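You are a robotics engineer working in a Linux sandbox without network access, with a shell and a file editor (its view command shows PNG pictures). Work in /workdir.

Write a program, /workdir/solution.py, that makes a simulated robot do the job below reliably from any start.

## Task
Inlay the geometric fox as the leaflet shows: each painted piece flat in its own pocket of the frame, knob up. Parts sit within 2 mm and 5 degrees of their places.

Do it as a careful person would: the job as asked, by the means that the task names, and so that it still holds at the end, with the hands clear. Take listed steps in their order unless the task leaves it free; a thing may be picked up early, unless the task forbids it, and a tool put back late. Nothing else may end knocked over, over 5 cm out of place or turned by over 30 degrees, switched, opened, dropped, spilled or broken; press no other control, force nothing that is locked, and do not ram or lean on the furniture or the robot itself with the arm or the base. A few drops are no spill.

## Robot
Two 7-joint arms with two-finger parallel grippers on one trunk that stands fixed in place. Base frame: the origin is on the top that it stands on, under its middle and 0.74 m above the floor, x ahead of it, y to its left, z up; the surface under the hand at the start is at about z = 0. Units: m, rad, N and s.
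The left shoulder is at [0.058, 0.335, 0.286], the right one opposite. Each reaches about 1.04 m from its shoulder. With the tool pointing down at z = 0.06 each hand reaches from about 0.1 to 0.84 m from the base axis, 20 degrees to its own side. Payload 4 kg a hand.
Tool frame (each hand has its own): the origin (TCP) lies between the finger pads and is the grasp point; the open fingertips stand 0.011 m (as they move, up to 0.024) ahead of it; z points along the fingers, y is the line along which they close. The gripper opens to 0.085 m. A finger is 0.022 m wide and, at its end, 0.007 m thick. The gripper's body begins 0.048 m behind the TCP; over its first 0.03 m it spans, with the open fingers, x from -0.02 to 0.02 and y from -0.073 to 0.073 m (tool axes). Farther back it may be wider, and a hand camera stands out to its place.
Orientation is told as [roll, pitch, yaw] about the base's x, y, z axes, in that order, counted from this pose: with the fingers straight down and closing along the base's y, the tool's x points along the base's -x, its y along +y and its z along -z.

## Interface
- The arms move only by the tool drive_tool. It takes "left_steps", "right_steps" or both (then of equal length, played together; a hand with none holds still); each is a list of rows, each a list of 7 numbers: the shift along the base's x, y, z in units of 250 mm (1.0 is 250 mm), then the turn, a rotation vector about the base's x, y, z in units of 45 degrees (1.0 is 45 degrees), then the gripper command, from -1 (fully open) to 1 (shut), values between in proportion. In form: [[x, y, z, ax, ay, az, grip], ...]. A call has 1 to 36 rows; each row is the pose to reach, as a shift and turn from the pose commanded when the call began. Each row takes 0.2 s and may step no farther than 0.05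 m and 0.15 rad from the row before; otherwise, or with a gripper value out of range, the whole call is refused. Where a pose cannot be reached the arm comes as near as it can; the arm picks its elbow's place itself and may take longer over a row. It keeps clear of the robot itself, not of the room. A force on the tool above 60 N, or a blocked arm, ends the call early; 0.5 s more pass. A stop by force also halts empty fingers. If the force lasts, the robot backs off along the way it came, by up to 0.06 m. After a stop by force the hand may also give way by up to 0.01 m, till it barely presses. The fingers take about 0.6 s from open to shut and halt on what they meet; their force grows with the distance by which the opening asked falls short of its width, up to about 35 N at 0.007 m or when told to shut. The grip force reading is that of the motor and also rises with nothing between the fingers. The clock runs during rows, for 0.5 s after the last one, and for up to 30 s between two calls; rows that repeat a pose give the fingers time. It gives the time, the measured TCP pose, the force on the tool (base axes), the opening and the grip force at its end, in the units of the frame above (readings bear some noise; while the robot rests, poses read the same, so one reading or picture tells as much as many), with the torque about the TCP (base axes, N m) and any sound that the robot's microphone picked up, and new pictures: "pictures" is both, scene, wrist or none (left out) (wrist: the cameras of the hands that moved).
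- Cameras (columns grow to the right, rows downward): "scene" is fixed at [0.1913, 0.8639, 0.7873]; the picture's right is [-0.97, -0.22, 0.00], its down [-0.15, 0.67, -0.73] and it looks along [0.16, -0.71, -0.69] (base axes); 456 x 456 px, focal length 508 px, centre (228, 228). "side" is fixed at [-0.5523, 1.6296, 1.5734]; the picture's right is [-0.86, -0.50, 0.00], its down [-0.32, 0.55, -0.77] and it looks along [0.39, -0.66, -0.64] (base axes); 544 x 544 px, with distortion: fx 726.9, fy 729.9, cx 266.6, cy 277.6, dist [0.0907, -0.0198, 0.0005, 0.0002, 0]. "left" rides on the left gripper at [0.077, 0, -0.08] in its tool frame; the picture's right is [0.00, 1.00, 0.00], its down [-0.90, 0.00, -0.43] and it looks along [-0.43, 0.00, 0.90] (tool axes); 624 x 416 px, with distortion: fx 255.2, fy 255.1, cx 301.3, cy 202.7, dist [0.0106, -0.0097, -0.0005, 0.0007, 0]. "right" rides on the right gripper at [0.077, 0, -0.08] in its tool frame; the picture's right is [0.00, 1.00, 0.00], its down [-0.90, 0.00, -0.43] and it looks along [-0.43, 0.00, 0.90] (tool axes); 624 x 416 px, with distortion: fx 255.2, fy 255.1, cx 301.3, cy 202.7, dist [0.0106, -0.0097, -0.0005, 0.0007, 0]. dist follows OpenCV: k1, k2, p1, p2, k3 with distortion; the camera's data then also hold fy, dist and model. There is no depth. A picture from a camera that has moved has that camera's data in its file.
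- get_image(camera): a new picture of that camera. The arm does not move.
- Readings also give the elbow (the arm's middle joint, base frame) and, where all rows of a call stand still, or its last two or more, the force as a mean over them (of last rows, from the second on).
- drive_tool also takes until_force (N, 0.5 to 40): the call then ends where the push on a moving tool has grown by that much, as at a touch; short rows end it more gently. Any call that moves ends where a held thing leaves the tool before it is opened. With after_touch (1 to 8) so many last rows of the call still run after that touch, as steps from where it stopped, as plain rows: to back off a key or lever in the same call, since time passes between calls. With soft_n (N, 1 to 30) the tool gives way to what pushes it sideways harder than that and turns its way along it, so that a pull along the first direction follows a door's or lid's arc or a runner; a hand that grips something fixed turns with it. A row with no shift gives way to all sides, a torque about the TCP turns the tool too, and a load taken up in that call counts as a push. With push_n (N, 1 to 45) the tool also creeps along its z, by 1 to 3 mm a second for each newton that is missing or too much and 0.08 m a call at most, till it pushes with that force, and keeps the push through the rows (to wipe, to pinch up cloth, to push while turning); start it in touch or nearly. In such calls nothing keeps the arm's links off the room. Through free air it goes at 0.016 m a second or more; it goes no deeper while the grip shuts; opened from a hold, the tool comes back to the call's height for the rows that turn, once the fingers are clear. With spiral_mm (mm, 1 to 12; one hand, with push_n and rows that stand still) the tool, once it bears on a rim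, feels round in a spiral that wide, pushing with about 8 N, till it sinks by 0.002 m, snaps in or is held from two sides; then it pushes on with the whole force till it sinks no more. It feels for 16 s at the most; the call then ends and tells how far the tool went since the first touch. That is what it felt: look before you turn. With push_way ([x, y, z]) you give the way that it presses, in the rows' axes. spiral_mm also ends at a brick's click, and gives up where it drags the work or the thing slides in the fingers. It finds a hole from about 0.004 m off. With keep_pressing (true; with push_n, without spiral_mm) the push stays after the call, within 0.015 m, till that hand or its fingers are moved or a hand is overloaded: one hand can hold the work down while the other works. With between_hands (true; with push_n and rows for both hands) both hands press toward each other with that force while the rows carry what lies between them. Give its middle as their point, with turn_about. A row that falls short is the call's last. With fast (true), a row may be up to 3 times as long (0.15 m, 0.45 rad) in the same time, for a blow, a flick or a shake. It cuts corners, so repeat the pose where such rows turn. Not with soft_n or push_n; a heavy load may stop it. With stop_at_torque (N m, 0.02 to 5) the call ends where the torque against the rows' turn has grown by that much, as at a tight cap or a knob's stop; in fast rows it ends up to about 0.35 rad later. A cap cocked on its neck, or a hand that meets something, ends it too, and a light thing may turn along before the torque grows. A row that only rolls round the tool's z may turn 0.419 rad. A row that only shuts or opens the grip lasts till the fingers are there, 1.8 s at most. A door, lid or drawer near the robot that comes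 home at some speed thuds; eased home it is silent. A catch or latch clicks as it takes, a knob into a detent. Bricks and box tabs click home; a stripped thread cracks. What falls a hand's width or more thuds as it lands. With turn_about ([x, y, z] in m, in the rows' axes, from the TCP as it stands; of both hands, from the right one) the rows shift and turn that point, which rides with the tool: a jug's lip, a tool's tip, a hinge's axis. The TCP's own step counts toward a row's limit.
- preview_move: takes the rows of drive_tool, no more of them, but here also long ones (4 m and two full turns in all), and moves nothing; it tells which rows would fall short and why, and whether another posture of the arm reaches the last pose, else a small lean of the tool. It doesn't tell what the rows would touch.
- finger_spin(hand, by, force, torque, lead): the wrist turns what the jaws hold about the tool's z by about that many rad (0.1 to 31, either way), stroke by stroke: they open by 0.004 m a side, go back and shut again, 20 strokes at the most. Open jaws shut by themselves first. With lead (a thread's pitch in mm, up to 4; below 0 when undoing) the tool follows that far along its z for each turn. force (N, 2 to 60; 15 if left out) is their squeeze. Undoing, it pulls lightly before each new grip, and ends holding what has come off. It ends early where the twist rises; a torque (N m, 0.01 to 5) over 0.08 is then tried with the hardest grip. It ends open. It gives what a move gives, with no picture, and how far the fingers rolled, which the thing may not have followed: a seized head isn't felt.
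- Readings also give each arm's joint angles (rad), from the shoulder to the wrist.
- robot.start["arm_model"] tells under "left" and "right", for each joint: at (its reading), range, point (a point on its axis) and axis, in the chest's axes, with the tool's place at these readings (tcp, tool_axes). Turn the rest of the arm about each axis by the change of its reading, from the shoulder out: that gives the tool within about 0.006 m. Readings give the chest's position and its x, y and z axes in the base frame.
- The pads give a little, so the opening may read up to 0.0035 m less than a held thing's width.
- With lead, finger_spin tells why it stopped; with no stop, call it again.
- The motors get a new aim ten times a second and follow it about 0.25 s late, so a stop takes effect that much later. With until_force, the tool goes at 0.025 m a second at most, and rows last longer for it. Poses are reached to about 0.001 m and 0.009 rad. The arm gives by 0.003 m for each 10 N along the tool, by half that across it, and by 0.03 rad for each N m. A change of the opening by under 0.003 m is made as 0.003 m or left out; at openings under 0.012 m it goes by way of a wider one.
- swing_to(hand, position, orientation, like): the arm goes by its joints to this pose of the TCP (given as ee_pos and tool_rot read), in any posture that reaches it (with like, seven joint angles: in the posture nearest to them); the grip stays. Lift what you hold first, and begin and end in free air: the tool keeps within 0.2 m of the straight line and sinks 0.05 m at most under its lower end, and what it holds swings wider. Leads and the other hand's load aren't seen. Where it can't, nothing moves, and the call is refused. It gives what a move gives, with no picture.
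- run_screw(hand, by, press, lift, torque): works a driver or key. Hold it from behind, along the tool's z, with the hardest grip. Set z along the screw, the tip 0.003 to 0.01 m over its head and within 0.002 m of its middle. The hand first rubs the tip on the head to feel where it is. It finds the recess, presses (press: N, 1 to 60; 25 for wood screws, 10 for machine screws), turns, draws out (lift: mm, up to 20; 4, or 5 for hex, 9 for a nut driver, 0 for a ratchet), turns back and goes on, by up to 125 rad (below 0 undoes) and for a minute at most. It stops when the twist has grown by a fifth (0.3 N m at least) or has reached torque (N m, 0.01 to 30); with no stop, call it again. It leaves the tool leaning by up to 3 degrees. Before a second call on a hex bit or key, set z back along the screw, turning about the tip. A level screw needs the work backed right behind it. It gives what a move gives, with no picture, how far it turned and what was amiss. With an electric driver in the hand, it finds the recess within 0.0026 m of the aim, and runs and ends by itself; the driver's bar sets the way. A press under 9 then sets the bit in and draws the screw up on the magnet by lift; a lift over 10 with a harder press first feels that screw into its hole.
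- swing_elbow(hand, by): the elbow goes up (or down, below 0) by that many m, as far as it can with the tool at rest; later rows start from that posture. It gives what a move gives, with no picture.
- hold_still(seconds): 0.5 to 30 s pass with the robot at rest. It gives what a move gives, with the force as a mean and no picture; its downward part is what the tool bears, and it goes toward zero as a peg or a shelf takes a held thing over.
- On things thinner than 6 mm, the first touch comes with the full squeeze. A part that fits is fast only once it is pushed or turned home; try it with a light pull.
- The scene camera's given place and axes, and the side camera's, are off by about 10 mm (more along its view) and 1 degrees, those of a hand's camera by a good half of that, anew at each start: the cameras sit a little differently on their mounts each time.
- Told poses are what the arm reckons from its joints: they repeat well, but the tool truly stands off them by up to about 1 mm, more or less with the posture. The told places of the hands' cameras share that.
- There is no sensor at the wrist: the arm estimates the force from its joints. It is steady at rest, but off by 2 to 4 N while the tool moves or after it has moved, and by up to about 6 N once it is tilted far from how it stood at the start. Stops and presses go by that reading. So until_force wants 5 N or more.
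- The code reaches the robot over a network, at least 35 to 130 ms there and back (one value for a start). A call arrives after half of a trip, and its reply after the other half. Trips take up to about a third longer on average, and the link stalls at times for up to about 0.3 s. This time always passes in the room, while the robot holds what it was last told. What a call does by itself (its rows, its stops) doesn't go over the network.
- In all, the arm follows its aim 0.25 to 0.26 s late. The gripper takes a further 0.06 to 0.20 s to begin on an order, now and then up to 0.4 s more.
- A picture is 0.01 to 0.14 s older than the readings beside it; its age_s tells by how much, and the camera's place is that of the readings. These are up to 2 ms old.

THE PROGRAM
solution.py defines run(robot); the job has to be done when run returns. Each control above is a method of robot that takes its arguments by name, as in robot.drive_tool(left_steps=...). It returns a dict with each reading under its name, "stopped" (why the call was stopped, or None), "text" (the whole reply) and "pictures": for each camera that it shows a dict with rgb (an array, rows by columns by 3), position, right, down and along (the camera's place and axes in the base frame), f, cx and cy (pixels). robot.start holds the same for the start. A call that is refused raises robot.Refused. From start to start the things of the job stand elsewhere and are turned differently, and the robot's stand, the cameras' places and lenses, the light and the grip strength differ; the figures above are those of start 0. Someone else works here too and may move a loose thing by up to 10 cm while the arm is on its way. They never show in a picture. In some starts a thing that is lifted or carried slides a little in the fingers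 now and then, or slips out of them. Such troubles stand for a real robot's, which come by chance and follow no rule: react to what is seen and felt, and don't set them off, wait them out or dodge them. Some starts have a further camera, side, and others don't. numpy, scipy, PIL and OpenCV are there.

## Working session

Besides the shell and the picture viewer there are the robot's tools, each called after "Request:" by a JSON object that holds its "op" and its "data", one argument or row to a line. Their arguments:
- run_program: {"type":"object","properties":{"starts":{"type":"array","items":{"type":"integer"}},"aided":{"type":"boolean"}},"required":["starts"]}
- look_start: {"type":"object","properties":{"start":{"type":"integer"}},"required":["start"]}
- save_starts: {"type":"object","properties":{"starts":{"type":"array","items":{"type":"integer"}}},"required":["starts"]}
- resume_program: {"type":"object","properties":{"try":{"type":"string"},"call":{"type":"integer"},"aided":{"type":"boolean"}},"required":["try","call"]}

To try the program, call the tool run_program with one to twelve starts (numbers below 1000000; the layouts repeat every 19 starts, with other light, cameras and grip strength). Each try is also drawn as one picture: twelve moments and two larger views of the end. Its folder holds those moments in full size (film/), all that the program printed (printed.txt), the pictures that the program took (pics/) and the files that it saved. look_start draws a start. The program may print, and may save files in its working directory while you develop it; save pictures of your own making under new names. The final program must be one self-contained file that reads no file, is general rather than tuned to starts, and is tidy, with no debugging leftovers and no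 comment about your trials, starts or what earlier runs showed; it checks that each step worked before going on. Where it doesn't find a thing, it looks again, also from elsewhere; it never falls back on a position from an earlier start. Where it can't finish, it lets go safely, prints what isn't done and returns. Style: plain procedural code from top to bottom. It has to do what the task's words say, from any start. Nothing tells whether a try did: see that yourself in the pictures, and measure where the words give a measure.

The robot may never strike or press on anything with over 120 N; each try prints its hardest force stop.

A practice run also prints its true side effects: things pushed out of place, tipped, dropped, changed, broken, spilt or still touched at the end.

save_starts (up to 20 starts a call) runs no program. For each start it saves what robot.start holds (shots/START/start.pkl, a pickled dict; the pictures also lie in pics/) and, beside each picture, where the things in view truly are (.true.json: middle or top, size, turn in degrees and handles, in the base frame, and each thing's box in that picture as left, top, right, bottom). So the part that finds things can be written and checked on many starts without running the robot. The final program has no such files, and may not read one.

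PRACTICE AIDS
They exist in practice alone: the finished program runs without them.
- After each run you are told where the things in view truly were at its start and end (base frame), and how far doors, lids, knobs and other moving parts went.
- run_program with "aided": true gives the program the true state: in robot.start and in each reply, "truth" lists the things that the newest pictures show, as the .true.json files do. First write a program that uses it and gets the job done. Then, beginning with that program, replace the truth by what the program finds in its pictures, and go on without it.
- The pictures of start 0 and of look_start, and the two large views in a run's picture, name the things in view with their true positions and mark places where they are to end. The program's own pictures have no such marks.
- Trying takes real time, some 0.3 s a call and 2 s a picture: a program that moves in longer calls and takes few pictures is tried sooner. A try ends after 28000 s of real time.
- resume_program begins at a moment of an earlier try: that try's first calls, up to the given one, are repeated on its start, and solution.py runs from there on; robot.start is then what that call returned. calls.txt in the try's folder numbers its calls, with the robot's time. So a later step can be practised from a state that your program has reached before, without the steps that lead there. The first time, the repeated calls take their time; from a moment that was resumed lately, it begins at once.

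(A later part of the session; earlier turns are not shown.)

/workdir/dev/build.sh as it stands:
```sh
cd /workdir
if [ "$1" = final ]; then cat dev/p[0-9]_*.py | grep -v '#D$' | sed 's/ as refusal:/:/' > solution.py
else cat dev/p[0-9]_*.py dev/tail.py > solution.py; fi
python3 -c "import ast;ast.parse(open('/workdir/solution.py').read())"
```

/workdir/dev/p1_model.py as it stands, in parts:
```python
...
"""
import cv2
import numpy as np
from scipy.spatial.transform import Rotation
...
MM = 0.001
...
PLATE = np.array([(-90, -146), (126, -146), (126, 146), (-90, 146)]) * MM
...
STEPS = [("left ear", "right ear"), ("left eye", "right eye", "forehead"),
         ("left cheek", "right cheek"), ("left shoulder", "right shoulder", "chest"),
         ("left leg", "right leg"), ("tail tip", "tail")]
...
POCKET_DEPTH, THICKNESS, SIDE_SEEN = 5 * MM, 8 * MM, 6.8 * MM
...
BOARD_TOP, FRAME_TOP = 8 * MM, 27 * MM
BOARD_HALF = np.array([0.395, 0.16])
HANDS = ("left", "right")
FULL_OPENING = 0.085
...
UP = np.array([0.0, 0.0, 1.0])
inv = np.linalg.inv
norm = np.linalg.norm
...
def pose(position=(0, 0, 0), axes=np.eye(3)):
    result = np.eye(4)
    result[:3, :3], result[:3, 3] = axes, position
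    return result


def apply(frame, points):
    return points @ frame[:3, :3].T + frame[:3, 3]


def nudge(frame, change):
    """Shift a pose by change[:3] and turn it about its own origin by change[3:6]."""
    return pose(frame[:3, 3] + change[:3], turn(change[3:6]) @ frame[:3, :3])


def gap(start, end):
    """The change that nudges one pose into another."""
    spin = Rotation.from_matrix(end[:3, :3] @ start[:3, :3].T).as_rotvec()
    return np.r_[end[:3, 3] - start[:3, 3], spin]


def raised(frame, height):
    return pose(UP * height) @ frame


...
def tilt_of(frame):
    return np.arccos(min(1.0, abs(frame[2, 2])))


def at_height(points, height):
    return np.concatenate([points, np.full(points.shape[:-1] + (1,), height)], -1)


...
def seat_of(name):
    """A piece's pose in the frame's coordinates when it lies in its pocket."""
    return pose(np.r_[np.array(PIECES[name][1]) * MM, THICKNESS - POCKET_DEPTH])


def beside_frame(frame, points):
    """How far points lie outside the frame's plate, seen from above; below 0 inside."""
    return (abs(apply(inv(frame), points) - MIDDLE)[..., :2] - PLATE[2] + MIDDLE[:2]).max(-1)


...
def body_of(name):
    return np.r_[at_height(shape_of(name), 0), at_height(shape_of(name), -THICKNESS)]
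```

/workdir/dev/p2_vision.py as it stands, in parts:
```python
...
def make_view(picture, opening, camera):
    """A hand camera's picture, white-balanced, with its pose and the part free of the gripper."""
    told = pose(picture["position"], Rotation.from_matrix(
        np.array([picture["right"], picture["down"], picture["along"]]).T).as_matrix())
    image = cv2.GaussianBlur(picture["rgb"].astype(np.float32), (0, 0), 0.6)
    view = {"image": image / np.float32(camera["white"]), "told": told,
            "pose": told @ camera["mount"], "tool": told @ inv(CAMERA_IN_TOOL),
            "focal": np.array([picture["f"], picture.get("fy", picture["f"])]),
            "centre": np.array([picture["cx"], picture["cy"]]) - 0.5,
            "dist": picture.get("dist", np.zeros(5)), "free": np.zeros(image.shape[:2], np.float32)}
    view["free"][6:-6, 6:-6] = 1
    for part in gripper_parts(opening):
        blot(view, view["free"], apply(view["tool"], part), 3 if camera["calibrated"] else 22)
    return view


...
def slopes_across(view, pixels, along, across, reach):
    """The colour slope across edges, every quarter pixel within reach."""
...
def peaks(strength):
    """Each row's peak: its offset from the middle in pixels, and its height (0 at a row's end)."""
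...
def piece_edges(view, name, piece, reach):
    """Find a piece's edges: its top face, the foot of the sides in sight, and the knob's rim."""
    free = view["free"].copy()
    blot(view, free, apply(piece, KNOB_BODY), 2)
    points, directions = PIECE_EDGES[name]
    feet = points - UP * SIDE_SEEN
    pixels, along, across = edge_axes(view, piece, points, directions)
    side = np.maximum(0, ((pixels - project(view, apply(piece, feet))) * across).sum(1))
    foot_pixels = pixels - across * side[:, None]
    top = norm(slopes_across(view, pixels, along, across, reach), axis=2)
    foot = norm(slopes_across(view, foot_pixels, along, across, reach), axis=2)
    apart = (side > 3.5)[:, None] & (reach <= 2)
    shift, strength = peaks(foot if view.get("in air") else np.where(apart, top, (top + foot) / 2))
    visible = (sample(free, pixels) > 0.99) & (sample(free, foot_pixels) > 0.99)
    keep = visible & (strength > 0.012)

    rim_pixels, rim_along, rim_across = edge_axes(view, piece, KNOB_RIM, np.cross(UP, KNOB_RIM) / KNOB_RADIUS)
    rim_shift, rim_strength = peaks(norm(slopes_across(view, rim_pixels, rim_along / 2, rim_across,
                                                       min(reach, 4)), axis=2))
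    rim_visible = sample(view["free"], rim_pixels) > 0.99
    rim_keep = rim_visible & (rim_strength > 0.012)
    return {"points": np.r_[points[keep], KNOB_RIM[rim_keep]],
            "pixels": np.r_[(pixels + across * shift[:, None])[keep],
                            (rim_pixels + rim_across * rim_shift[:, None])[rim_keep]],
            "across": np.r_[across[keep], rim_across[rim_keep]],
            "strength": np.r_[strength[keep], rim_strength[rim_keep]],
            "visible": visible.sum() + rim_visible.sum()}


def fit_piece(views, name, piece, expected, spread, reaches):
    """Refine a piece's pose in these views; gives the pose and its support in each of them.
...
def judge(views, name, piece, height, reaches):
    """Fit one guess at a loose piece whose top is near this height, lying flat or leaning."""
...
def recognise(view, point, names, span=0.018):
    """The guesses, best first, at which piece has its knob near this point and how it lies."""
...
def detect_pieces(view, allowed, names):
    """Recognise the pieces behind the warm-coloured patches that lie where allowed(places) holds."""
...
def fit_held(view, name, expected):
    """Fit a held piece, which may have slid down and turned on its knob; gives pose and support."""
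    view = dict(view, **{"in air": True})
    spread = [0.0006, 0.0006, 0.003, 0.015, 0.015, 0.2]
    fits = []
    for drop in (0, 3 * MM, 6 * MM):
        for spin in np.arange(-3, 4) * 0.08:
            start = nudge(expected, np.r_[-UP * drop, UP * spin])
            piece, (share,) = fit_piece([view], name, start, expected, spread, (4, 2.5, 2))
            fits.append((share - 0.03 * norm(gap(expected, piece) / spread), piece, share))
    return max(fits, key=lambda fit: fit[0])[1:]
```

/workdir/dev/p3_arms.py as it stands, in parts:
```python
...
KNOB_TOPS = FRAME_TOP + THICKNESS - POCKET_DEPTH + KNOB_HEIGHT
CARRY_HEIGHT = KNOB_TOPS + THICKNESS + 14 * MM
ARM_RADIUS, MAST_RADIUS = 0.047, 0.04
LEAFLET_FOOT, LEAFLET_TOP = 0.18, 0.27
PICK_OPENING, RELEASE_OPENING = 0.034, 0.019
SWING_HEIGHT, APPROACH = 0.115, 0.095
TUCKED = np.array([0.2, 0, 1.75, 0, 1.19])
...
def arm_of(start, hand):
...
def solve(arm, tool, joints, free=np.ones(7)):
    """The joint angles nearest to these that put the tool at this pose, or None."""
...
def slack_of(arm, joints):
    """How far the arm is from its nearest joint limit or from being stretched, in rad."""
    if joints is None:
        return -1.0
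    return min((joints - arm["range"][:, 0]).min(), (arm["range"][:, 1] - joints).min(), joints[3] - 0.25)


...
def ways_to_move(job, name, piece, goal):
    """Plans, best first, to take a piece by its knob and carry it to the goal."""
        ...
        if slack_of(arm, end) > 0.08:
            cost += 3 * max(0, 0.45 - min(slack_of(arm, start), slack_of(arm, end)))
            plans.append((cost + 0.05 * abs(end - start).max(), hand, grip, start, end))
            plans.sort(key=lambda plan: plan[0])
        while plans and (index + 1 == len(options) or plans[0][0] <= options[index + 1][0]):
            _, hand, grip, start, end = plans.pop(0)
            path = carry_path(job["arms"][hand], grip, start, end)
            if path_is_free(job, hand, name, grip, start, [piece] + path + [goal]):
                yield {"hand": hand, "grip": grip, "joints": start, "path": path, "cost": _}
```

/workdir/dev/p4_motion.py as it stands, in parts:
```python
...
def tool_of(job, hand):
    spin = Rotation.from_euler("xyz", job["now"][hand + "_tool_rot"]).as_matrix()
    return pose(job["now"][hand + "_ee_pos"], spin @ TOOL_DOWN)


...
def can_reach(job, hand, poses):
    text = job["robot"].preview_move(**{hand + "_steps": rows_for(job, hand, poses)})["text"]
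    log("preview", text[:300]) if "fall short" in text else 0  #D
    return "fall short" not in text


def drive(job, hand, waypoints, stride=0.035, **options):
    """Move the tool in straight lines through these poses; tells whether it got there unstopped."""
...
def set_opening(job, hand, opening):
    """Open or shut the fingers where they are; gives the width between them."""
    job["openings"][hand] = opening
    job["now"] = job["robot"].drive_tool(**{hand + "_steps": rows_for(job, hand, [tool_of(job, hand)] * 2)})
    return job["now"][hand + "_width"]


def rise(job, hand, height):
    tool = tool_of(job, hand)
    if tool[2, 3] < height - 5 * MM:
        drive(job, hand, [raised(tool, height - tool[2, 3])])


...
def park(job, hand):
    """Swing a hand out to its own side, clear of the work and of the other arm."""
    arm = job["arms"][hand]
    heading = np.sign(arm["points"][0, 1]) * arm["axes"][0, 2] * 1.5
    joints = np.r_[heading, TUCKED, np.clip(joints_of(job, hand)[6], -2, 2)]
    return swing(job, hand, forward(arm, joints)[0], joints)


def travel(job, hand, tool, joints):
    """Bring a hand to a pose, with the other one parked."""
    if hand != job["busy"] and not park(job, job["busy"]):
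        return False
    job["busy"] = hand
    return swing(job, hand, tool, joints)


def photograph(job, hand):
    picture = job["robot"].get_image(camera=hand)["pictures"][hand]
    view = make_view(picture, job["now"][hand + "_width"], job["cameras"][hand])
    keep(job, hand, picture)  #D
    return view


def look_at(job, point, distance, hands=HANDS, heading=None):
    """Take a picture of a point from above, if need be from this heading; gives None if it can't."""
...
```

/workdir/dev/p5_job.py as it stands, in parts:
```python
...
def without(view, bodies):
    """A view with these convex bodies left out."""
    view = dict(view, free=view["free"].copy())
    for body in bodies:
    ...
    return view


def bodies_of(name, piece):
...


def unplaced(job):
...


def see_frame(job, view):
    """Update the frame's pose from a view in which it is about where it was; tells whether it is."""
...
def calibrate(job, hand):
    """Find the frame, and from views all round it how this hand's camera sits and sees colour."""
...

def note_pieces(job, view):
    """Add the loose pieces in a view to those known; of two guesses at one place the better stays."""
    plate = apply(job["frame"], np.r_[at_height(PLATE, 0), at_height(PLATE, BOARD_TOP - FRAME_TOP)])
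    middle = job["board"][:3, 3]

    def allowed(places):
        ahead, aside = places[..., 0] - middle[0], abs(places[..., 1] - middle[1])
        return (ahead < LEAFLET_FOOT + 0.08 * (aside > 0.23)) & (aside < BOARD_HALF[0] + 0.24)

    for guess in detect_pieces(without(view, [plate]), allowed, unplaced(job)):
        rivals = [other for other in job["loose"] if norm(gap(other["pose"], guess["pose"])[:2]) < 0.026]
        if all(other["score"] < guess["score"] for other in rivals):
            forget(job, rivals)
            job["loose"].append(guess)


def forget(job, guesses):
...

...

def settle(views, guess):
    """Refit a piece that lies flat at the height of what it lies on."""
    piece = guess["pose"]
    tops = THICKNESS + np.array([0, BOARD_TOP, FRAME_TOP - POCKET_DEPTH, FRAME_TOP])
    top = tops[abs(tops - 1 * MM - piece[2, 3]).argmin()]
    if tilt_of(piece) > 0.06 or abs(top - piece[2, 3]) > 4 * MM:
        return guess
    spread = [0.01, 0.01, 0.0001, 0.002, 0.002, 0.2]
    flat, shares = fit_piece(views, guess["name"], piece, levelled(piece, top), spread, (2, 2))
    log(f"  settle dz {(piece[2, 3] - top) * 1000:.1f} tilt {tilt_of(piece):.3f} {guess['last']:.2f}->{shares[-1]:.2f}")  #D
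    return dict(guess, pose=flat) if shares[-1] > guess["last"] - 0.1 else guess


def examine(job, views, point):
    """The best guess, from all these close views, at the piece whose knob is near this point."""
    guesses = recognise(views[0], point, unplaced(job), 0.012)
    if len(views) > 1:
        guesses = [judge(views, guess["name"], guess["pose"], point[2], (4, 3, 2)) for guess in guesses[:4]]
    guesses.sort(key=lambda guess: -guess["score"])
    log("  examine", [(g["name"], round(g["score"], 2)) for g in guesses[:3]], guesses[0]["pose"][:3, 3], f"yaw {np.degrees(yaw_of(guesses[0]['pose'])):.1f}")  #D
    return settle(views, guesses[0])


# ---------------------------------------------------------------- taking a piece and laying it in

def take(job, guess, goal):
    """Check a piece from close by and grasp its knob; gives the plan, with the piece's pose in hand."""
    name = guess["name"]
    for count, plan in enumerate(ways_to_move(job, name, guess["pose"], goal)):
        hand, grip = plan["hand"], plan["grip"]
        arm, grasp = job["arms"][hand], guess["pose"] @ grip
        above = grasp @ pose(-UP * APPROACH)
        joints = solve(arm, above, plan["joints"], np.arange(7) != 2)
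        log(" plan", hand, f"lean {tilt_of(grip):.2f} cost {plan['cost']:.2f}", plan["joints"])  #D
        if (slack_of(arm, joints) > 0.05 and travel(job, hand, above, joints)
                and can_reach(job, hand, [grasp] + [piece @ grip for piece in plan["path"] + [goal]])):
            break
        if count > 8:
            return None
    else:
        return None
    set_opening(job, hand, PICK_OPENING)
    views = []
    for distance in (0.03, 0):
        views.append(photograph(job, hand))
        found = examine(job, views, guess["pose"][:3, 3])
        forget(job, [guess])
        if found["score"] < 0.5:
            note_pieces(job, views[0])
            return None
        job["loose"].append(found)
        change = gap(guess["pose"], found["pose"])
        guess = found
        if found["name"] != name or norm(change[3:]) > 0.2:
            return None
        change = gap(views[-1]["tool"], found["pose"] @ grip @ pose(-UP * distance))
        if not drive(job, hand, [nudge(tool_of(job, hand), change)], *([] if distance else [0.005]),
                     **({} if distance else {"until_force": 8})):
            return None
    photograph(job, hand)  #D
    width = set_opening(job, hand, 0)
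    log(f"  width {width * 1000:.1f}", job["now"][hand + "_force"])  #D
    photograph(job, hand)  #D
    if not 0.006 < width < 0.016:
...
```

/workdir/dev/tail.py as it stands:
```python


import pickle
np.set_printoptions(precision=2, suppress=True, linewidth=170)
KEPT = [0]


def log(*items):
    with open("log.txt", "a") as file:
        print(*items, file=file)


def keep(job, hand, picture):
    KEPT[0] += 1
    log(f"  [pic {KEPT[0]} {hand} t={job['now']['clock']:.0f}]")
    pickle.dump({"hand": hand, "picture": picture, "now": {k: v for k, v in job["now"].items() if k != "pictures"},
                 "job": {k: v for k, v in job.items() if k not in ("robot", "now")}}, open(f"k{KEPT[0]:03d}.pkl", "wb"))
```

View /workdir/v/a.png

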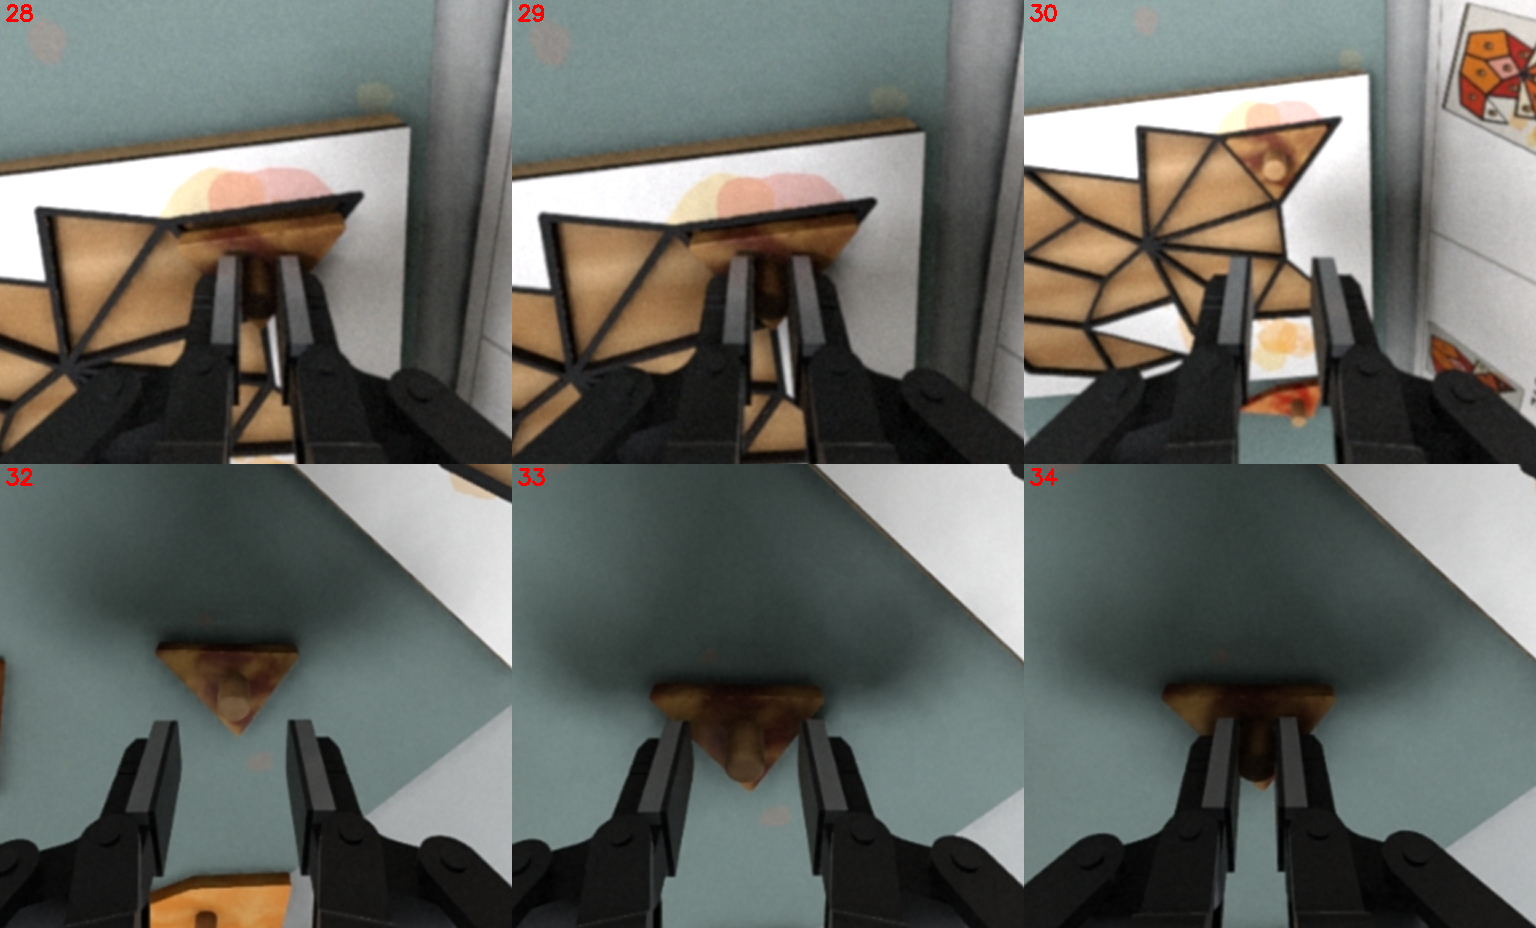

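```bash
cd /workdir; python3 - <<'E'
p='/workdir/dev/p2_vision.py'; s=open(p).read()
s=s.replace('''    feet = points - UP * SIDE_SEEN
''','''    feet = points - UP * (THICKNESS - POCKET_DEPTH if view["setting"] == "seated" else SIDE_SEEN)
''')
s=s.replace('''    top = norm(slopes_across(view, pixels, along, across, reach), axis=2)
    foot = norm(slopes_across(view, foot_pixels, along, across, reach), axis=2)
    apart = (side > 3.5)[:, None] & (reach <= 2)
    shift, strength = peaks(foot if view.get("in air") else np.where(apart, top, (top + foot) / 2))
''','''    top, foot = (slopes_across(view, line, along, across, reach) for line in (pixels, foot_pixels))
    if view["setting"] == "seated":
        shift, strength = peaks((top + foot) @ [0.4, 0.2, 0.1])
    elif view["setting"] == "held":
        shift, strength = peaks(norm(foot, axis=2))
    else:
        top, foot = norm(top, axis=2), norm(foot, axis=2)
        shift, strength = peaks(np.where((side > 3.5)[:, None] & (reach <= 2), top, (top + foot) / 2))
''')
s=s.replace('''    view = dict(view, **{"in air": True})
''','''    view = dict(view, setting="held")
''')
s=s.replace('''"dist": picture.get("dist", np.zeros(5)), "free": np.zeros(image.shape[:2], np.float32)}''','''"dist": picture.get("dist", np.zeros(5)), "setting": "loose",
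            "free": np.zeros(image.shape[:2], np.float32)}''')
open(p,'w').write(s)
p='/workdir/dev/p3_arms.py'; s=open(p).read()
s=s.replace("THICKNESS + 14 * MM","THICKNESS + 12 * MM").replace("ARM_RADIUS, MAST_RADIUS = 0.047, 0.04","ARM_RADIUS, MAST_RADIUS = 0.047, 0.055")
open(p,'w').write(s)
p='/workdir/dev/p5_job.py'; s=open(p).read()
s=s[:s.index("def note_pieces")]+'''def forget(job, point, radius):
    job["loose"] = [guess for guess in job["loose"] if norm((guess["pose"][:3, 3] - point)[:2]) > radius]


def remember(job, guess):
    """Add a loose piece to those known; of two guesses at one place the better one stays."""
    point = guess["pose"][:3, 3]
    if all(other["score"] < guess["score"] or norm((other["pose"][:3, 3] - point)[:2]) > 0.026
           for other in job["loose"]):
        forget(job, point, 0.026)
        job["loose"].append(guess)


def note_pieces(job, view):
    """Remember the loose pieces that a view shows beside the frame."""
    plate = apply(job["frame"], np.r_[at_height(PLATE, 0), at_height(PLATE, BOARD_TOP - FRAME_TOP)])
    middle = job["board"][:3, 3]

    def allowed(places):
        ahead, aside = places[..., 0] - middle[0], abs(places[..., 1] - middle[1])
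        return (ahead < LEAFLET_FOOT + 0.12 * (aside > 0.23)) & (aside < BOARD_HALF[0] + 0.24)

    for guess in detect_pieces(without(view, [plate]), allowed, unplaced(job)):
        remember(job, guess)


def note_on_frame(job, view, name, point):
    """Remember this piece if a view shows it lying on the frame, or leaning on it, near a point."""
    guesses = [guess for height in (FRAME_TOP, FRAME_TOP + 0.012)
               for guess in recognise(view, np.r_[point[:2], height], [name], 0.04)]
    log("  on frame", [(round(g["score"], 2), g["pose"][:3, 3].round(3)) for g in guesses])  #D
    best = max(guesses, key=lambda guess: guess["score"])
    if best["score"] > 0.4:
        remember(job, best)


def look_around(job, point, name):
    """Look afresh at the place where a piece was last known to be."""
    job["loose"] = [guess for guess in job["loose"] if guess["name"] != name]
    for distance in (0.22, 0.32):
        view = look_at(job, np.r_[point[:2], BOARD_TOP], distance)
        if view is None:
            continue
        forget(job, point, 0.03)
        note_pieces(job, view)
        if beside_frame(job["frame"], point) < 0.05:
            note_on_frame(job, view, name, point)
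        if any(guess["name"] == name and guess["score"] > 0.7 for guess in job["loose"]):
            return


def survey(job, shift):
    """Look over the board and the table round it for loose pieces."""
    x, y, _ = job["board"][:3, 3]
    half = [(x + 0.08, 0.26), (x + 0.08, 0.42), (x - 0.1, 0.42), (x - 0.1, 0.24)]
    points = ([(ahead, y + aside) for ahead, aside in half] + [(0.07, 0.17), (0.14, 0), (0.05, -0.17)]
              + [(ahead, y - aside) for ahead, aside in half[::-1]])
    job["loose"] = []
    for point in points:
        view = look_at(job, np.r_[np.add(point, shift), BOARD_TOP], 0.28)
        if view:
            note_pieces(job, view)
    log("survey", [(g["name"], round(g["score"], 2), g["pose"][:3, 3].round(3).tolist()) for g in job["loose"]])  #D


'''+s[s.index("def settle"):s.index("# ---------------------------------------------------------------- taking")]+'''# ---------------------------------------------------------------- taking a piece and laying it in

def shift_tool(job, hand, view, targets, stride, **options):
    """Drive the tool through poses that were worked out in a view taken where it stands."""
    return drive(job, hand, [nudge(tool_of(job, hand), gap(view["tool"], target)) for target in targets],
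                 stride, **options)


def let_go(job, hand, opening):
    """Open the fingers and draw the hand straight back."""
    set_opening(job, hand, opening)
    drive(job, hand, [tool_of(job, hand) @ pose(-UP * APPROACH)])


def approach(job, guess, goal, skip):
    """Bring a hand over a piece in a way that also reaches the goal; gives the plan, or None."""
    plans = list(islice(ways_to_move(job, guess["name"], guess["pose"], goal), 12))
    for plan in plans[skip:] + plans[:skip]:
        hand, grip = plan["hand"], plan["grip"]
        arm, grasp = job["arms"][hand], guess["pose"] @ grip
        above = grasp @ pose(-UP * APPROACH)
        joints = solve(arm, above, plan["joints"], np.arange(7) != 2)
        log(" plan", hand, f"lean {tilt_of(grip):.2f} cost {plan['cost']:.2f}", plan["joints"])  #D
        if (slack_of(arm, joints) > 0.05 and travel(job, hand, above, joints)
                and can_reach(job, hand, [grasp] + [piece @ grip for piece in plan["path"] + [goal]])):
            return plan
    return None


def grasp(job, plan, guess):
    """Check a piece from close by, twice, and shut the fingers on its knob; tells whether they hold it."""
    hand, grip, name = plan["hand"], plan["grip"], guess["name"]
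    set_opening(job, hand, PICK_OPENING)
    views = []
    for distance, stride, options in ((0.032, 0.035, {}), (0, 0.005, {"until_force": 10})):
        views.append(photograph(job, hand))
        point, expected = guess["pose"][:3, 3], guess["pose"]
        guess = examine(job, views, guess)
        forget(job, point, 0.02)
        if guess["score"] > 0.45:
            remember(job, guess)
        if guess["score"] > 0.6 and (guess["name"] != name or norm(gap(expected, guess["pose"])[3:]) > 0.25):
            return False
        if guess["score"] < 0.45 or guess["name"] != name or not shift_tool(
                job, hand, views[-1], [guess["pose"] @ grip @ pose(-UP * distance)], stride, **options):
            break
    else:
        width = set_opening(job, hand, 0)
        log(f"  width {width * 1000:.1f}", job["now"][hand + "_force"])  #D
        if 0.008 < width < 0.016:
            forget(job, guess["pose"][:3, 3], 0.02)
            return True
    let_go(job, hand, PICK_OPENING)
    look_around(job, point, name)
    return False


def is_holding(job, hand):
    return job["now"][hand + "_width"] > 0.006


def line_up(job, plan, height):
    """Measure the held piece and the frame in one view; gives it and the tool's pose over the pocket."""
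    view, name = photograph(job, plan["hand"]), plan["name"]
    piece, share = fit_held(view, name, view["tool"] @ inv(plan["grip"]))
    log(f"  held {share:.2f}", gap(inv(plan["grip"]), inv(view["tool"]) @ piece) * 1000)  #D
    if share < 0.4 or not see_frame(job, without(view, bodies_of(name, piece))):
        return view, None
    log("  off seat", gap(seat_of(name), inv(job["frame"]) @ piece) * 1000)  #D
    return view, raised(job["frame"] @ seat_of(name), height) @ inv(piece) @ view["tool"]


def lay_in(job, plan):
    """Line the held piece up with its pocket and lower it; tells whether it went down freely."""
    hand, presses = plan["hand"], 0
    for _ in range(8):
        view, target = line_up(job, plan, HOVER)
        if target is None or not is_holding(job, hand):
            return False
        error = gap(view["tool"], target)
        if norm(error[:2]) > 0.8 * MM or abs(error[2]) > 4 * MM or norm(error[3:]) > 0.016:
            shift_tool(job, hand, view, [raised(target, max(0, -error[2] - 0.006)), target], 0.012)
            continue
        down = shift_tool(job, hand, view, [target, raised(target, 0.3 * MM - HOVER)], 0.0015, until_force=10)
        log("  down", down, job["now"][hand + "_force"])  #D
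        presses += 1
        if down or presses == 3:
            return down
        rise(job, hand, target[2, 3] + 5 * MM)
    return False


def is_seated(job, views, name):
    """Whether these views show a piece flat in its pocket."""
    seat = job["frame"] @ seat_of(name)
    piece, shares = fit_piece([dict(view, setting="seated") for view in views], name, seat, seat,
                              [0.001, 0.001, 0.002, 0.03, 0.03, 0.03], (3, 2, 2))
    log(f"  seated {name} {np.round(shares, 2)}", gap(seat_of(name), inv(job["frame"]) @ piece) * 1000)  #D
    return np.mean(shares) > 0.5 and abs(apply(piece, body_of(name)) - apply(seat, body_of(name))).max() < 3 * MM


def inlay(job, guess, skip):
    """One go at taking a loose piece to its pocket."""
    name = guess["name"]
    plan = approach(job, guess, job["frame"] @ seat_of(name), skip)
    if plan is None:
        look_around(job, guess["pose"][:3, 3], name)
        return
    if not grasp(job, plan, guess):
        return
    hand, tool = plan["hand"], tool_of(job, plan["hand"])
    lift = max(0.02, CARRY_HEIGHT - guess["pose"][2, 3])
    if (drive(job, hand, [raised(tool, lift)], 0.02)
            and drive(job, hand, [piece @ plan["grip"] for piece in plan["path"]])):
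        lay_in(job, plan)
    point = (tool_of(job, hand) @ inv(plan["grip"]))[:3, 3]
    let_go(job, hand, RELEASE_OPENING)
    if norm((point - (job["frame"] @ seat_of(name))[:3, 3])[:2]) < 0.01:
        view = photograph(job, hand)
        job["placed"].append(name)
        if see_frame(job, view) and is_seated(job, [view], name):
            return
        job["placed"].remove(name)
    look_around(job, point, name)


def run(robot):
    job = {"robot": robot, "now": robot.start, "arms": {hand: arm_of(robot.start, hand) for hand in HANDS},
           "cameras": {hand: {"white": np.full(3, 200.0), "mount": np.eye(4), "calibrated": False} for hand in HANDS},
           "openings": dict.fromkeys(HANDS, FULL_OPENING), "busy": "left", "frame": None,
           "board": pose([0.3, 0, FRAME_TOP]), "loose": [], "placed": []}
    if not (calibrate(job, "right") and calibrate(job, "left")):
        return
    survey(job, (0, 0))
    for name in sum(STEPS, ()):
        for attempt in range(4):
            guesses = [guess for guess in job["loose"] if guess["name"] == name]
            if not guesses or name in job["placed"]:
                break
            log("==", name, len(guesses), job["now"]["clock"])  #D
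            inlay(job, max(guesses, key=lambda guess: guess["score"]), attempt // 2 * 3)
    for heading in (0, 2, 4):
        views = [look_at(job, job["board"][:3, 3], 0.24, heading=heading)]
    park(job, job["busy"])
    print("placed", len(job["placed"]))
'''
s=s.replace('''def examine(job, views, point):
    """The best guess, from all these close views, at the piece whose knob is near this point."""
    guesses = recognise(views[0], point, unplaced(job), 0.012)
''','''def examine(job, views, earlier):
    """The best guess, from all these close views, at the piece that lies where an earlier one has it."""
    point = earlier["pose"][:3, 3]
    guesses = [judge(views[:1], earlier["name"], earlier["pose"], point[2], (4, 3, 2))]
    guesses += recognise(views[0], point, unplaced(job), 0.012)
''')
open(p,'w').write(s)
p='/workdir/dev/p3_arms.py'; s=open(p).read()
s=s.replace('yield {"hand": hand,','yield {"name": name, "hand": hand,').replace("SWING_HEIGHT, APPROACH = 0.115, 0.095","SWING_HEIGHT, APPROACH, HOVER = 0.115, 0.095, 0.01")
open(p,'w').write(s)
p='/workdir/dev/p1_model.py'; s=open(p).read()
s=s.replace('import cv2\n','from itertools import islice\n\nimport cv2\n')
open(p,'w').write(s)
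p='/workdir/dev/tail.py'; s=open(p).read()
s=s.replace("def keep(job, hand, picture):","def keep(job, hand, reply):\n    picture = reply['pictures'][hand]").replace('{"hand": hand,','{"truth": reply.get("truth"), "hand": hand,').replace('print(*items, file=file)','print(" ".join(map(str, items)).replace("np.float64", "").replace("array", ""), file=file)')
open(p,'w').write(s)
p='/workdir/dev/p4_motion.py'; s=open(p).read()
s=s.replace('''    picture = job["robot"].get_image(camera=hand)["pictures"][hand]
    view = make_view(picture, job["now"][hand + "_width"], job["cameras"][hand])
    keep(job, hand, picture)  #D
    return view
''','''    reply = job["robot"].get_image(camera=hand)
    keep(job, hand, reply)  #D
    return make_view(reply["pictures"][hand], job["now"][hand + "_width"], job["cameras"][hand])
''')
open(p,'w').write(s)
E
sh dev/build.sh; python3 -m pyflakes solution.py 2>&1 | head
```

```text
python3.13: No module named pyflakes
```

Request:
{"op": "run_program", "data": {
  "starts": [13,10],
  "aided": true
}}

```text
start 13: the program ran to its end; ended at 636 s after 336 calls; force stops 0; side effects: none; picture: runs/009_start13/film.png
truly, at the start (base frame, m): fox frame middle [0.353, 0.0, 0.018], turned -90.0 degrees; left ear piece middle [0.202, -0.16, 0.02], turned 25.0 degrees; right ear piece middle [0.294, 0.186, 0.02], turned -51.0 degrees; forehead piece middle [0.467, 0.266, 0.02], turned 96.0 degrees; left eye piece middle [0.377, 0.272, 0.02], turned -171.0 degrees; right eye piece middle [0.462, -0.341, 0.02], turned -136.0 degrees; left cheek piece middle [0.184, -0.326, 0.018], turned -166.0 degrees; right cheek piece middle [0.307, 0.372, 0.02], turned -27.0 degrees; chest piece middle [0.416, -0.443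, 0.012], turned 109.0 degrees; left shoulder piece middle [0.427, 0.366, 0.02], turned 112.0 degrees; right shoulder piece middle [0.43, -0.148, 0.02], turned -118.0 degrees; left leg piece middle [0.298, -0.158, 0.02], turned 99.0 degrees; right leg piece middle [0.208, 0.304, 0.02], turned 158.0 degrees; tail piece middle [0.325, -0.285, 0.02], turned -39.0 degrees; tail tip piece middle [0.489, 0.209, 0.02], turned -91.0 degrees; inlay drawing board middle [0.353, 0.0, 0.004], turned -90.0 degrees
truly, at the end (base frame, m): fox frame middle [0.353, 0.0, 0.018], turned -90.0 degrees; left ear piece middle [0.449, 0.063, 0.034], turned -90.0 degrees; right ear piece middle [0.449, -0.026, 0.034], turned -90.0 degrees; forehead piece middle [0.409, 0.018, 0.034], turned -90.0 degrees; left eye piece middle [0.405, 0.051, 0.034], turned -90.0 degrees; right eye piece middle [0.404, -0.015, 0.034], turned -91.0 degrees; left cheek piece middle [0.388, 0.059, 0.034], turned -90.0 degrees; right cheek piece middle [0.388, -0.024, 0.034], turned -90.0 degrees; chest piece middle [0.318, 0.018, 0.034], turned -90.0 degrees; left shoulder piece middle [0.336, 0.049, 0.034], turned -90.0 degrees; right shoulder piece middle [0.335, -0.013, 0.034], turned -90.0 degrees; left leg piece middle [0.273, 0.048, 0.034], turned -90.0 degrees; right leg piece middle [0.273, -0.013, 0.034], turned -90.0 degrees; tail piece middle [0.266, -0.058, 0.034], turned -90.0 degrees; tail tip piece middle [0.33, -0.07, 0.034], turned -90.0 degrees; folded shirt middle [0.103, -0.745, 0.031], turned -89.0 degrees
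placed 14

start 10: the program ran to its end; ended at 608 s after 316 calls; force stops 0; side effects: none; picture: runs/009_start10/film.png
truly, at the start (base frame, m): fox frame middle [0.303, 0.05, 0.018], turned -90.0 degrees; left ear piece middle [0.091, -0.075, 0.012], turned 10.0 degrees; right ear piece middle [0.118, 0.213, 0.015], turned -27.0 degrees; forehead piece middle [0.414, 0.33, 0.02], turned -126.0 degrees; left eye piece middle [0.351, 0.298, 0.02], turned -82.0 degrees; right eye piece middle [0.398, -0.326, 0.02], turned -47.0 degrees; left cheek piece middle [0.079, -0.192, 0.012], turned -82.0 degrees; right cheek piece middle [0.257, 0.422, 0.02], turned -27.0 degrees; chest piece middle [-0.013, -0.229, 0.012], turned 24.0 degrees; left shoulder piece middle [0.456, 0.442, 0.02], turned -95.0 degrees; right shoulder piece middle [0.385, -0.122, 0.02], turned 90.0 degrees; left leg piece middle [0.177, -0.237, 0.02], turned 5.0 degrees; right leg piece middle [0.235, 0.33, 0.02], turned -108.0 degrees; tail piece middle [0.188, -0.382, 0.012], turned -52.0 degrees; tail tip piece middle [0.361, 0.211, 0.02], turned 123.0 degrees; inlay drawing board middle [0.303, 0.05, 0.004], turned -90.0 degrees
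truly, at the end (base frame, m): fox frame middle [0.303, 0.05, 0.018], turned -90.0 degrees; left ear piece middle [0.399, 0.114, 0.036], turned -94.0 degrees; right ear piece middle [0.399, 0.023, 0.034], turned -90.0 degrees; forehead piece middle [0.358, 0.068, 0.034], turned -90.0 degrees; left eye piece middle [0.354, 0.102, 0.034], turned -90.0 degrees; right eye piece middle [0.354, 0.036, 0.034], turned -90.0 degrees; left cheek piece middle [0.338, 0.11, 0.034], turned -90.0 degrees; right cheek piece middle [0.337, 0.026, 0.034], turned -90.0 degrees; chest piece middle [0.267, 0.068, 0.034], turned -90.0 degrees; left shoulder piece middle [0.286, 0.1, 0.034], turned -90.0 degrees; right shoulder piece middle [0.286, 0.037, 0.034], turned -90.0 degrees; left leg piece middle [0.224, 0.099, 0.034], turned -90.0 degrees; right leg piece middle [0.223, 0.038, 0.034], turned -90.0 degrees; tail piece middle [0.216, -0.009, 0.034], turned -90.0 degrees; tail tip piece middle [0.281, -0.02, 0.034], turned -90.0 degrees; folded shirt middle [0.053, -0.695, 0.031], turned -89.0 degrees
placed 14
```

```bash
cd /workdir; sed -n '/^==/,$p' runs/009_start10/log.txt | head -70 | cut -c1-220; grep -h "seated\|down\|drive end\|refused\|preview\|on frame" runs/009_start13/log.txt runs/009_start10/log.txt | grep -v "down True" | cut -c1-200
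```

```text
== left ear 2 125.8
 plan left lean 0.20 cost 1.41 [ 1.36  0.62  0.    2.06 -0.43  0.43 -1.35]
  [pic 22 left t=137]
  examine [('left ear', (0.81)), ('left ear', (0.8)), ('right ear', (0.79))] [ 0.09 -0.08  0.01] yaw 11.5
  [pic 23 left t=139]
  examine [('left ear', (0.71)), ('left ear', (0.71)), ('right ear', (0.66))] [ 0.09 -0.08  0.01] yaw 11.6
  width 12.0 [1.4, -0.5, 0.0]
  [pic 24 left t=150]
  held 0.66 [ 0.01  0.01  0.17  3.67  0.04 12.96]
  frame 0.95 [-0.54  0.4   0.43  0.52  0.62  0.43]
  off seat [  0.98  -0.15  35.72   2.48  -2.59 -13.34]
  [pic 25 left t=151]
  held 0.64 [-0.02 -0.09  0.33  5.22  0.3  15.83]
  frame 0.91 [ 0.24  0.35 -0.24 -0.21 -0.14  0.55]
  off seat [-0.81 -0.16  9.83  3.28 -2.18 -7.51]
  [pic 26 left t=153]
  held 0.68 [-0.   -0.09  0.31  4.62  0.41 15.6 ]
  frame 0.91 [-0.34 -0.07  0.17  0.15  0.09 -0.72]
  off seat [-0.16  0.41  9.8  -3.32  3.91  1.87]
drive ended stopped in row 9 (left hand): the force on the tool changed by as much as was asked; the commanded pose now lies on the row's line, as far along as the tool got [-0.82  2.66 -4.99  3.66  8.46  0.12] [-1.3, 1.
  down False [-1.3, 1.6, 0.4]
  [pic 27 left t=157]
  held 0.64 [ 2.17  0.53  8.65  4.51 -2.23 19.06]
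  frame 0.93 [ 0.21 -0.01 -0.11 -0.01 -0.21  0.29]
  off seat [ 2.99  0.52  7.05  6.57 -1.2  -1.58]
  [pic 28 left t=158]
  held 0.55 [  0.24  -0.21   1.   -20.45   2.19 -98.42]
  frame 0.91 [-0.02 -0.07 -0.03 -0.1   0.24 -0.12]
  off seat [ -0.4    0.27  17.56  -5.24  -5.05 117.86]
  [pic 29 left t=160]
  held 0.48 [  0.17   0.01   1.05 -19.31   0.92 -87.77]
  frame 0.90 [0.15 0.16 0.35 0.43 0.05 0.06]
  off seat [ -0.34  -0.2    9.75   4.06   5.5  -10.67]
drive ended stopped in row 9 (left hand): the force on the tool changed by as much as was asked; the commanded pose now lies on the row's line, as far along as the tool got [-0.15  0.34 -4.13 -1.73 -2.42  2.26] [-3.1, -0
  down False [-3.1, -0.2, 0.7]
  [pic 30 left t=164]
  held 0.53 [  0.17   0.07   0.98 -16.12  -0.33 -80.92]
  frame 0.91 [-0.28  0.03 -0.51 -0.   -0.35 -0.04]
  off seat [ 0.7   0.52 16.15 -0.42  0.59 -8.71]
  [pic 31 left t=165]
  held 0.47 [   0.15   -0.06    1.02  -21.5     0.81 -104.86]
  frame 0.91 [ 0.17  0.19  0.52 -0.41  0.02 -0.36]
  off seat [ 0.    0.05  9.83 -1.2  -0.06 24.32]
  [pic 32 left t=169]
  frame 0.96 [ 0.05 -0.2  -0.34  0.05  0.99  0.53]
  seated left ear [0.55] [ -0.81  -0.7    1.4  -13.7    8.97 -11.11]
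== right ear 1 169.4
 plan right lean 0.00 cost 0.81 [ 1.58  0.79  0.    1.64  0.36  0.63 -1.47]
  [pic 33 right t=187]
  examine [('right ear', (0.84)), ('right ear', (0.7)), ('right ear', (0.5))] [0.12 0.21 0.01] yaw -26.6
  [pic 34 right t=189]
  examine [('right ear', (0.87)), ('right ear', (0.67)), ('right ear', (0.49))] [0.12 0.21 0.01] yaw -26.7
  width 12.0 [-1.3, -1.0, 0.3]
  [pic 35 right t=198]
  held 0.74 [ 0.11 -0.21 -0.74 -1.71  1.13 -6.78]
  frame 0.93 [ 2.02 -1.78  0.14  0.81 -0.19  7.63]
  off seat [-0.76 -2.26 35.14  3.54 -1.14  0.39]
  [pic 36 right t=200]
  held 0.85 [ 0.26 -0.28 -0.54 -0.3  -0.34 -9.92]
  frame 0.88 [ 0.01  0.05  0.22  0.38  0.18 -1.04]
  off seat [-0.65 -0.14  9.98  3.72  0.89  5.06]
  down True [1.1, 0.2, -0.4]
  [pic 37 right t=206]
  frame 0.97 [-0.21 -0.01 -0.24 -0.33 -0.09 -0.1 ]
  seated right ear [0.93] [-0.15 -0.05 -0.23  7.03  3.48 -5.1 ]
== left eye 1 205.5
 plan right lean 0.00 cost 0.56 [ 1.13  1.2   0.    0.64  0.01  1.29 -1.72]
  [pic 38 right t=211]
  examine [('left eye', (0.93)), ('left eye', (0.93)), ('right shoulder', (0.65))] [0.36 0.3  0.01] yaw -81.9
  settle dz -2.1 tilt 0.015 0.94->0.90
drive ended None [ 0.16  0.27 -4.8  -2.99  1.39  2.58] [-0.3, 1.5, 6.7]
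  down False [-0.3, 1.5, 6.7]
drive ended None [ 0.   0.2  4.5 -2.   2.   0. ] [0.4, 1.5, -3.4]
drive ended stopped in row 9 (left hand): the force on the tool changed by as much as was asked; the commanded pose now lies on the row's line, as far along as the tool got [ 0.12  0.13 -4.45 -3.14 -0
  down False [0.4, 0.7, -1.6]
drive ended None [-0.22 -0.64 -4.09 -0.81  2.23 -1.51] [-4.2, 2.1, 6.8]
  down False [-4.2, 2.1, 6.8]
  seated left ear [0.96] [ -0.02  -0.22  -0.56   1.31 -10.57  -5.1 ]
  seated right ear [0.92] [-0.97 -0.12  0.45  2.09  4.04  0.48]
  seated left eye [0.98] [ 0.28  0.4  -0.09  2.75 -0.37  2.03]
  seated right eye [0.97] [ 0.01  0.03 -0.49 -2.31 -5.76 -8.86]
  seated forehead [0.94] [-0.15  0.09  0.19  3.99  6.62 -1.78]
  seated left cheek [0.93] [  0.34  -0.35   0.15   9.29 -13.83  -3.8 ]
  seated right cheek [0.96] [-0.38 -0.07 -0.    7.69 -7.29 -1.14]
drive ended stopped in row 5 (left hand): the held thing left the tool; the commanded pose is now the measured one [  -37.21  -190.14     0.24    -7.58    -3.65 -2060.17] [1.1, 1.3, -1.3]
  seated left shoulder [0.92] [-0.16  0.75 -0.27 13.4  -1.53 -0.96]
  seated right shoulder [0.92] [ 0.11 -0.34 -0.17  9.04 -8.52  0.75]
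  seated chest [0.97] [-0.07  0.28 -0.53  5.73 -2.45  2.67]
  seated left leg [0.95] [-0.26  0.19  0.17  0.05 -4.89 -8.38]
  seated right leg [0.96] [ 0.36  0.13 -0.01 -1.04  2.68 -5.99]
  seated tail tip [0.93] [-0.32 -0.19 -0.25  9.72 -8.07 -4.06]
  seated tail [0.96] [-0.24  0.24  0.35  6.63  1.36  4.34]
drive ended stopped in row 9 (left hand): the force on the tool changed by as much as was asked; the commanded pose now lies on the row's line, as far along as the tool got [-0.82  2.66 -4.99  3.66  8
  down False [-1.3, 1.6, 0.4]
drive ended stopped in row 9 (left hand): the force on the tool changed by as much as was asked; the commanded pose now lies on the row's line, as far along as the tool got [-0.15  0.34 -4.13 -1.73 -2
  down False [-3.1, -0.2, 0.7]
  seated left ear [0.55] [ -0.81  -0.7    1.4  -13.7    8.97 -11.11]
  seated right ear [0.93] [-0.15 -0.05 -0.23  7.03  3.48 -5.1 ]
  seated left eye [0.9] [-0.64 -0.09 -0.02  5.23  1.19 -0.17]
  seated right eye [0.96] [-0.51 -0.61 -0.48  1.82 -6.69  1.26]
  seated forehead [0.91] [-0.22 -0.11  0.22  5.4  -7.03  6.18]
  seated left cheek [0.94] [-0.08 -0.2   0.25 12.53 -2.46  5.21]
  seated right cheek [0.9] [-0.02 -0.35  0.17  6.82 -5.71 -0.42]
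  seated left shoulder [0.96] [-0.54  0.25 -0.31 11.41  7.49 -3.69]
  seated right shoulder [0.98] [ -0.36   0.41  -0.24  11.35 -16.06   5.86]
  seated chest [0.86] [ -0.27  -0.5    0.06  10.35 -11.61   2.11]
  seated left leg [0.95] [ -0.08   0.4   -0.08   1.43 -14.23   5.15]
  seated right leg [0.92] [-0.52 -0.21  0.3  -0.41  3.58 -0.82]
  seated tail tip [0.96] [ 0.11  0.55 -0.44  3.14 -2.05  5.72]
  seated tail [0.96] [ 0.5   0.11 -0.46  7.54 -8.31  0.1 ]
```

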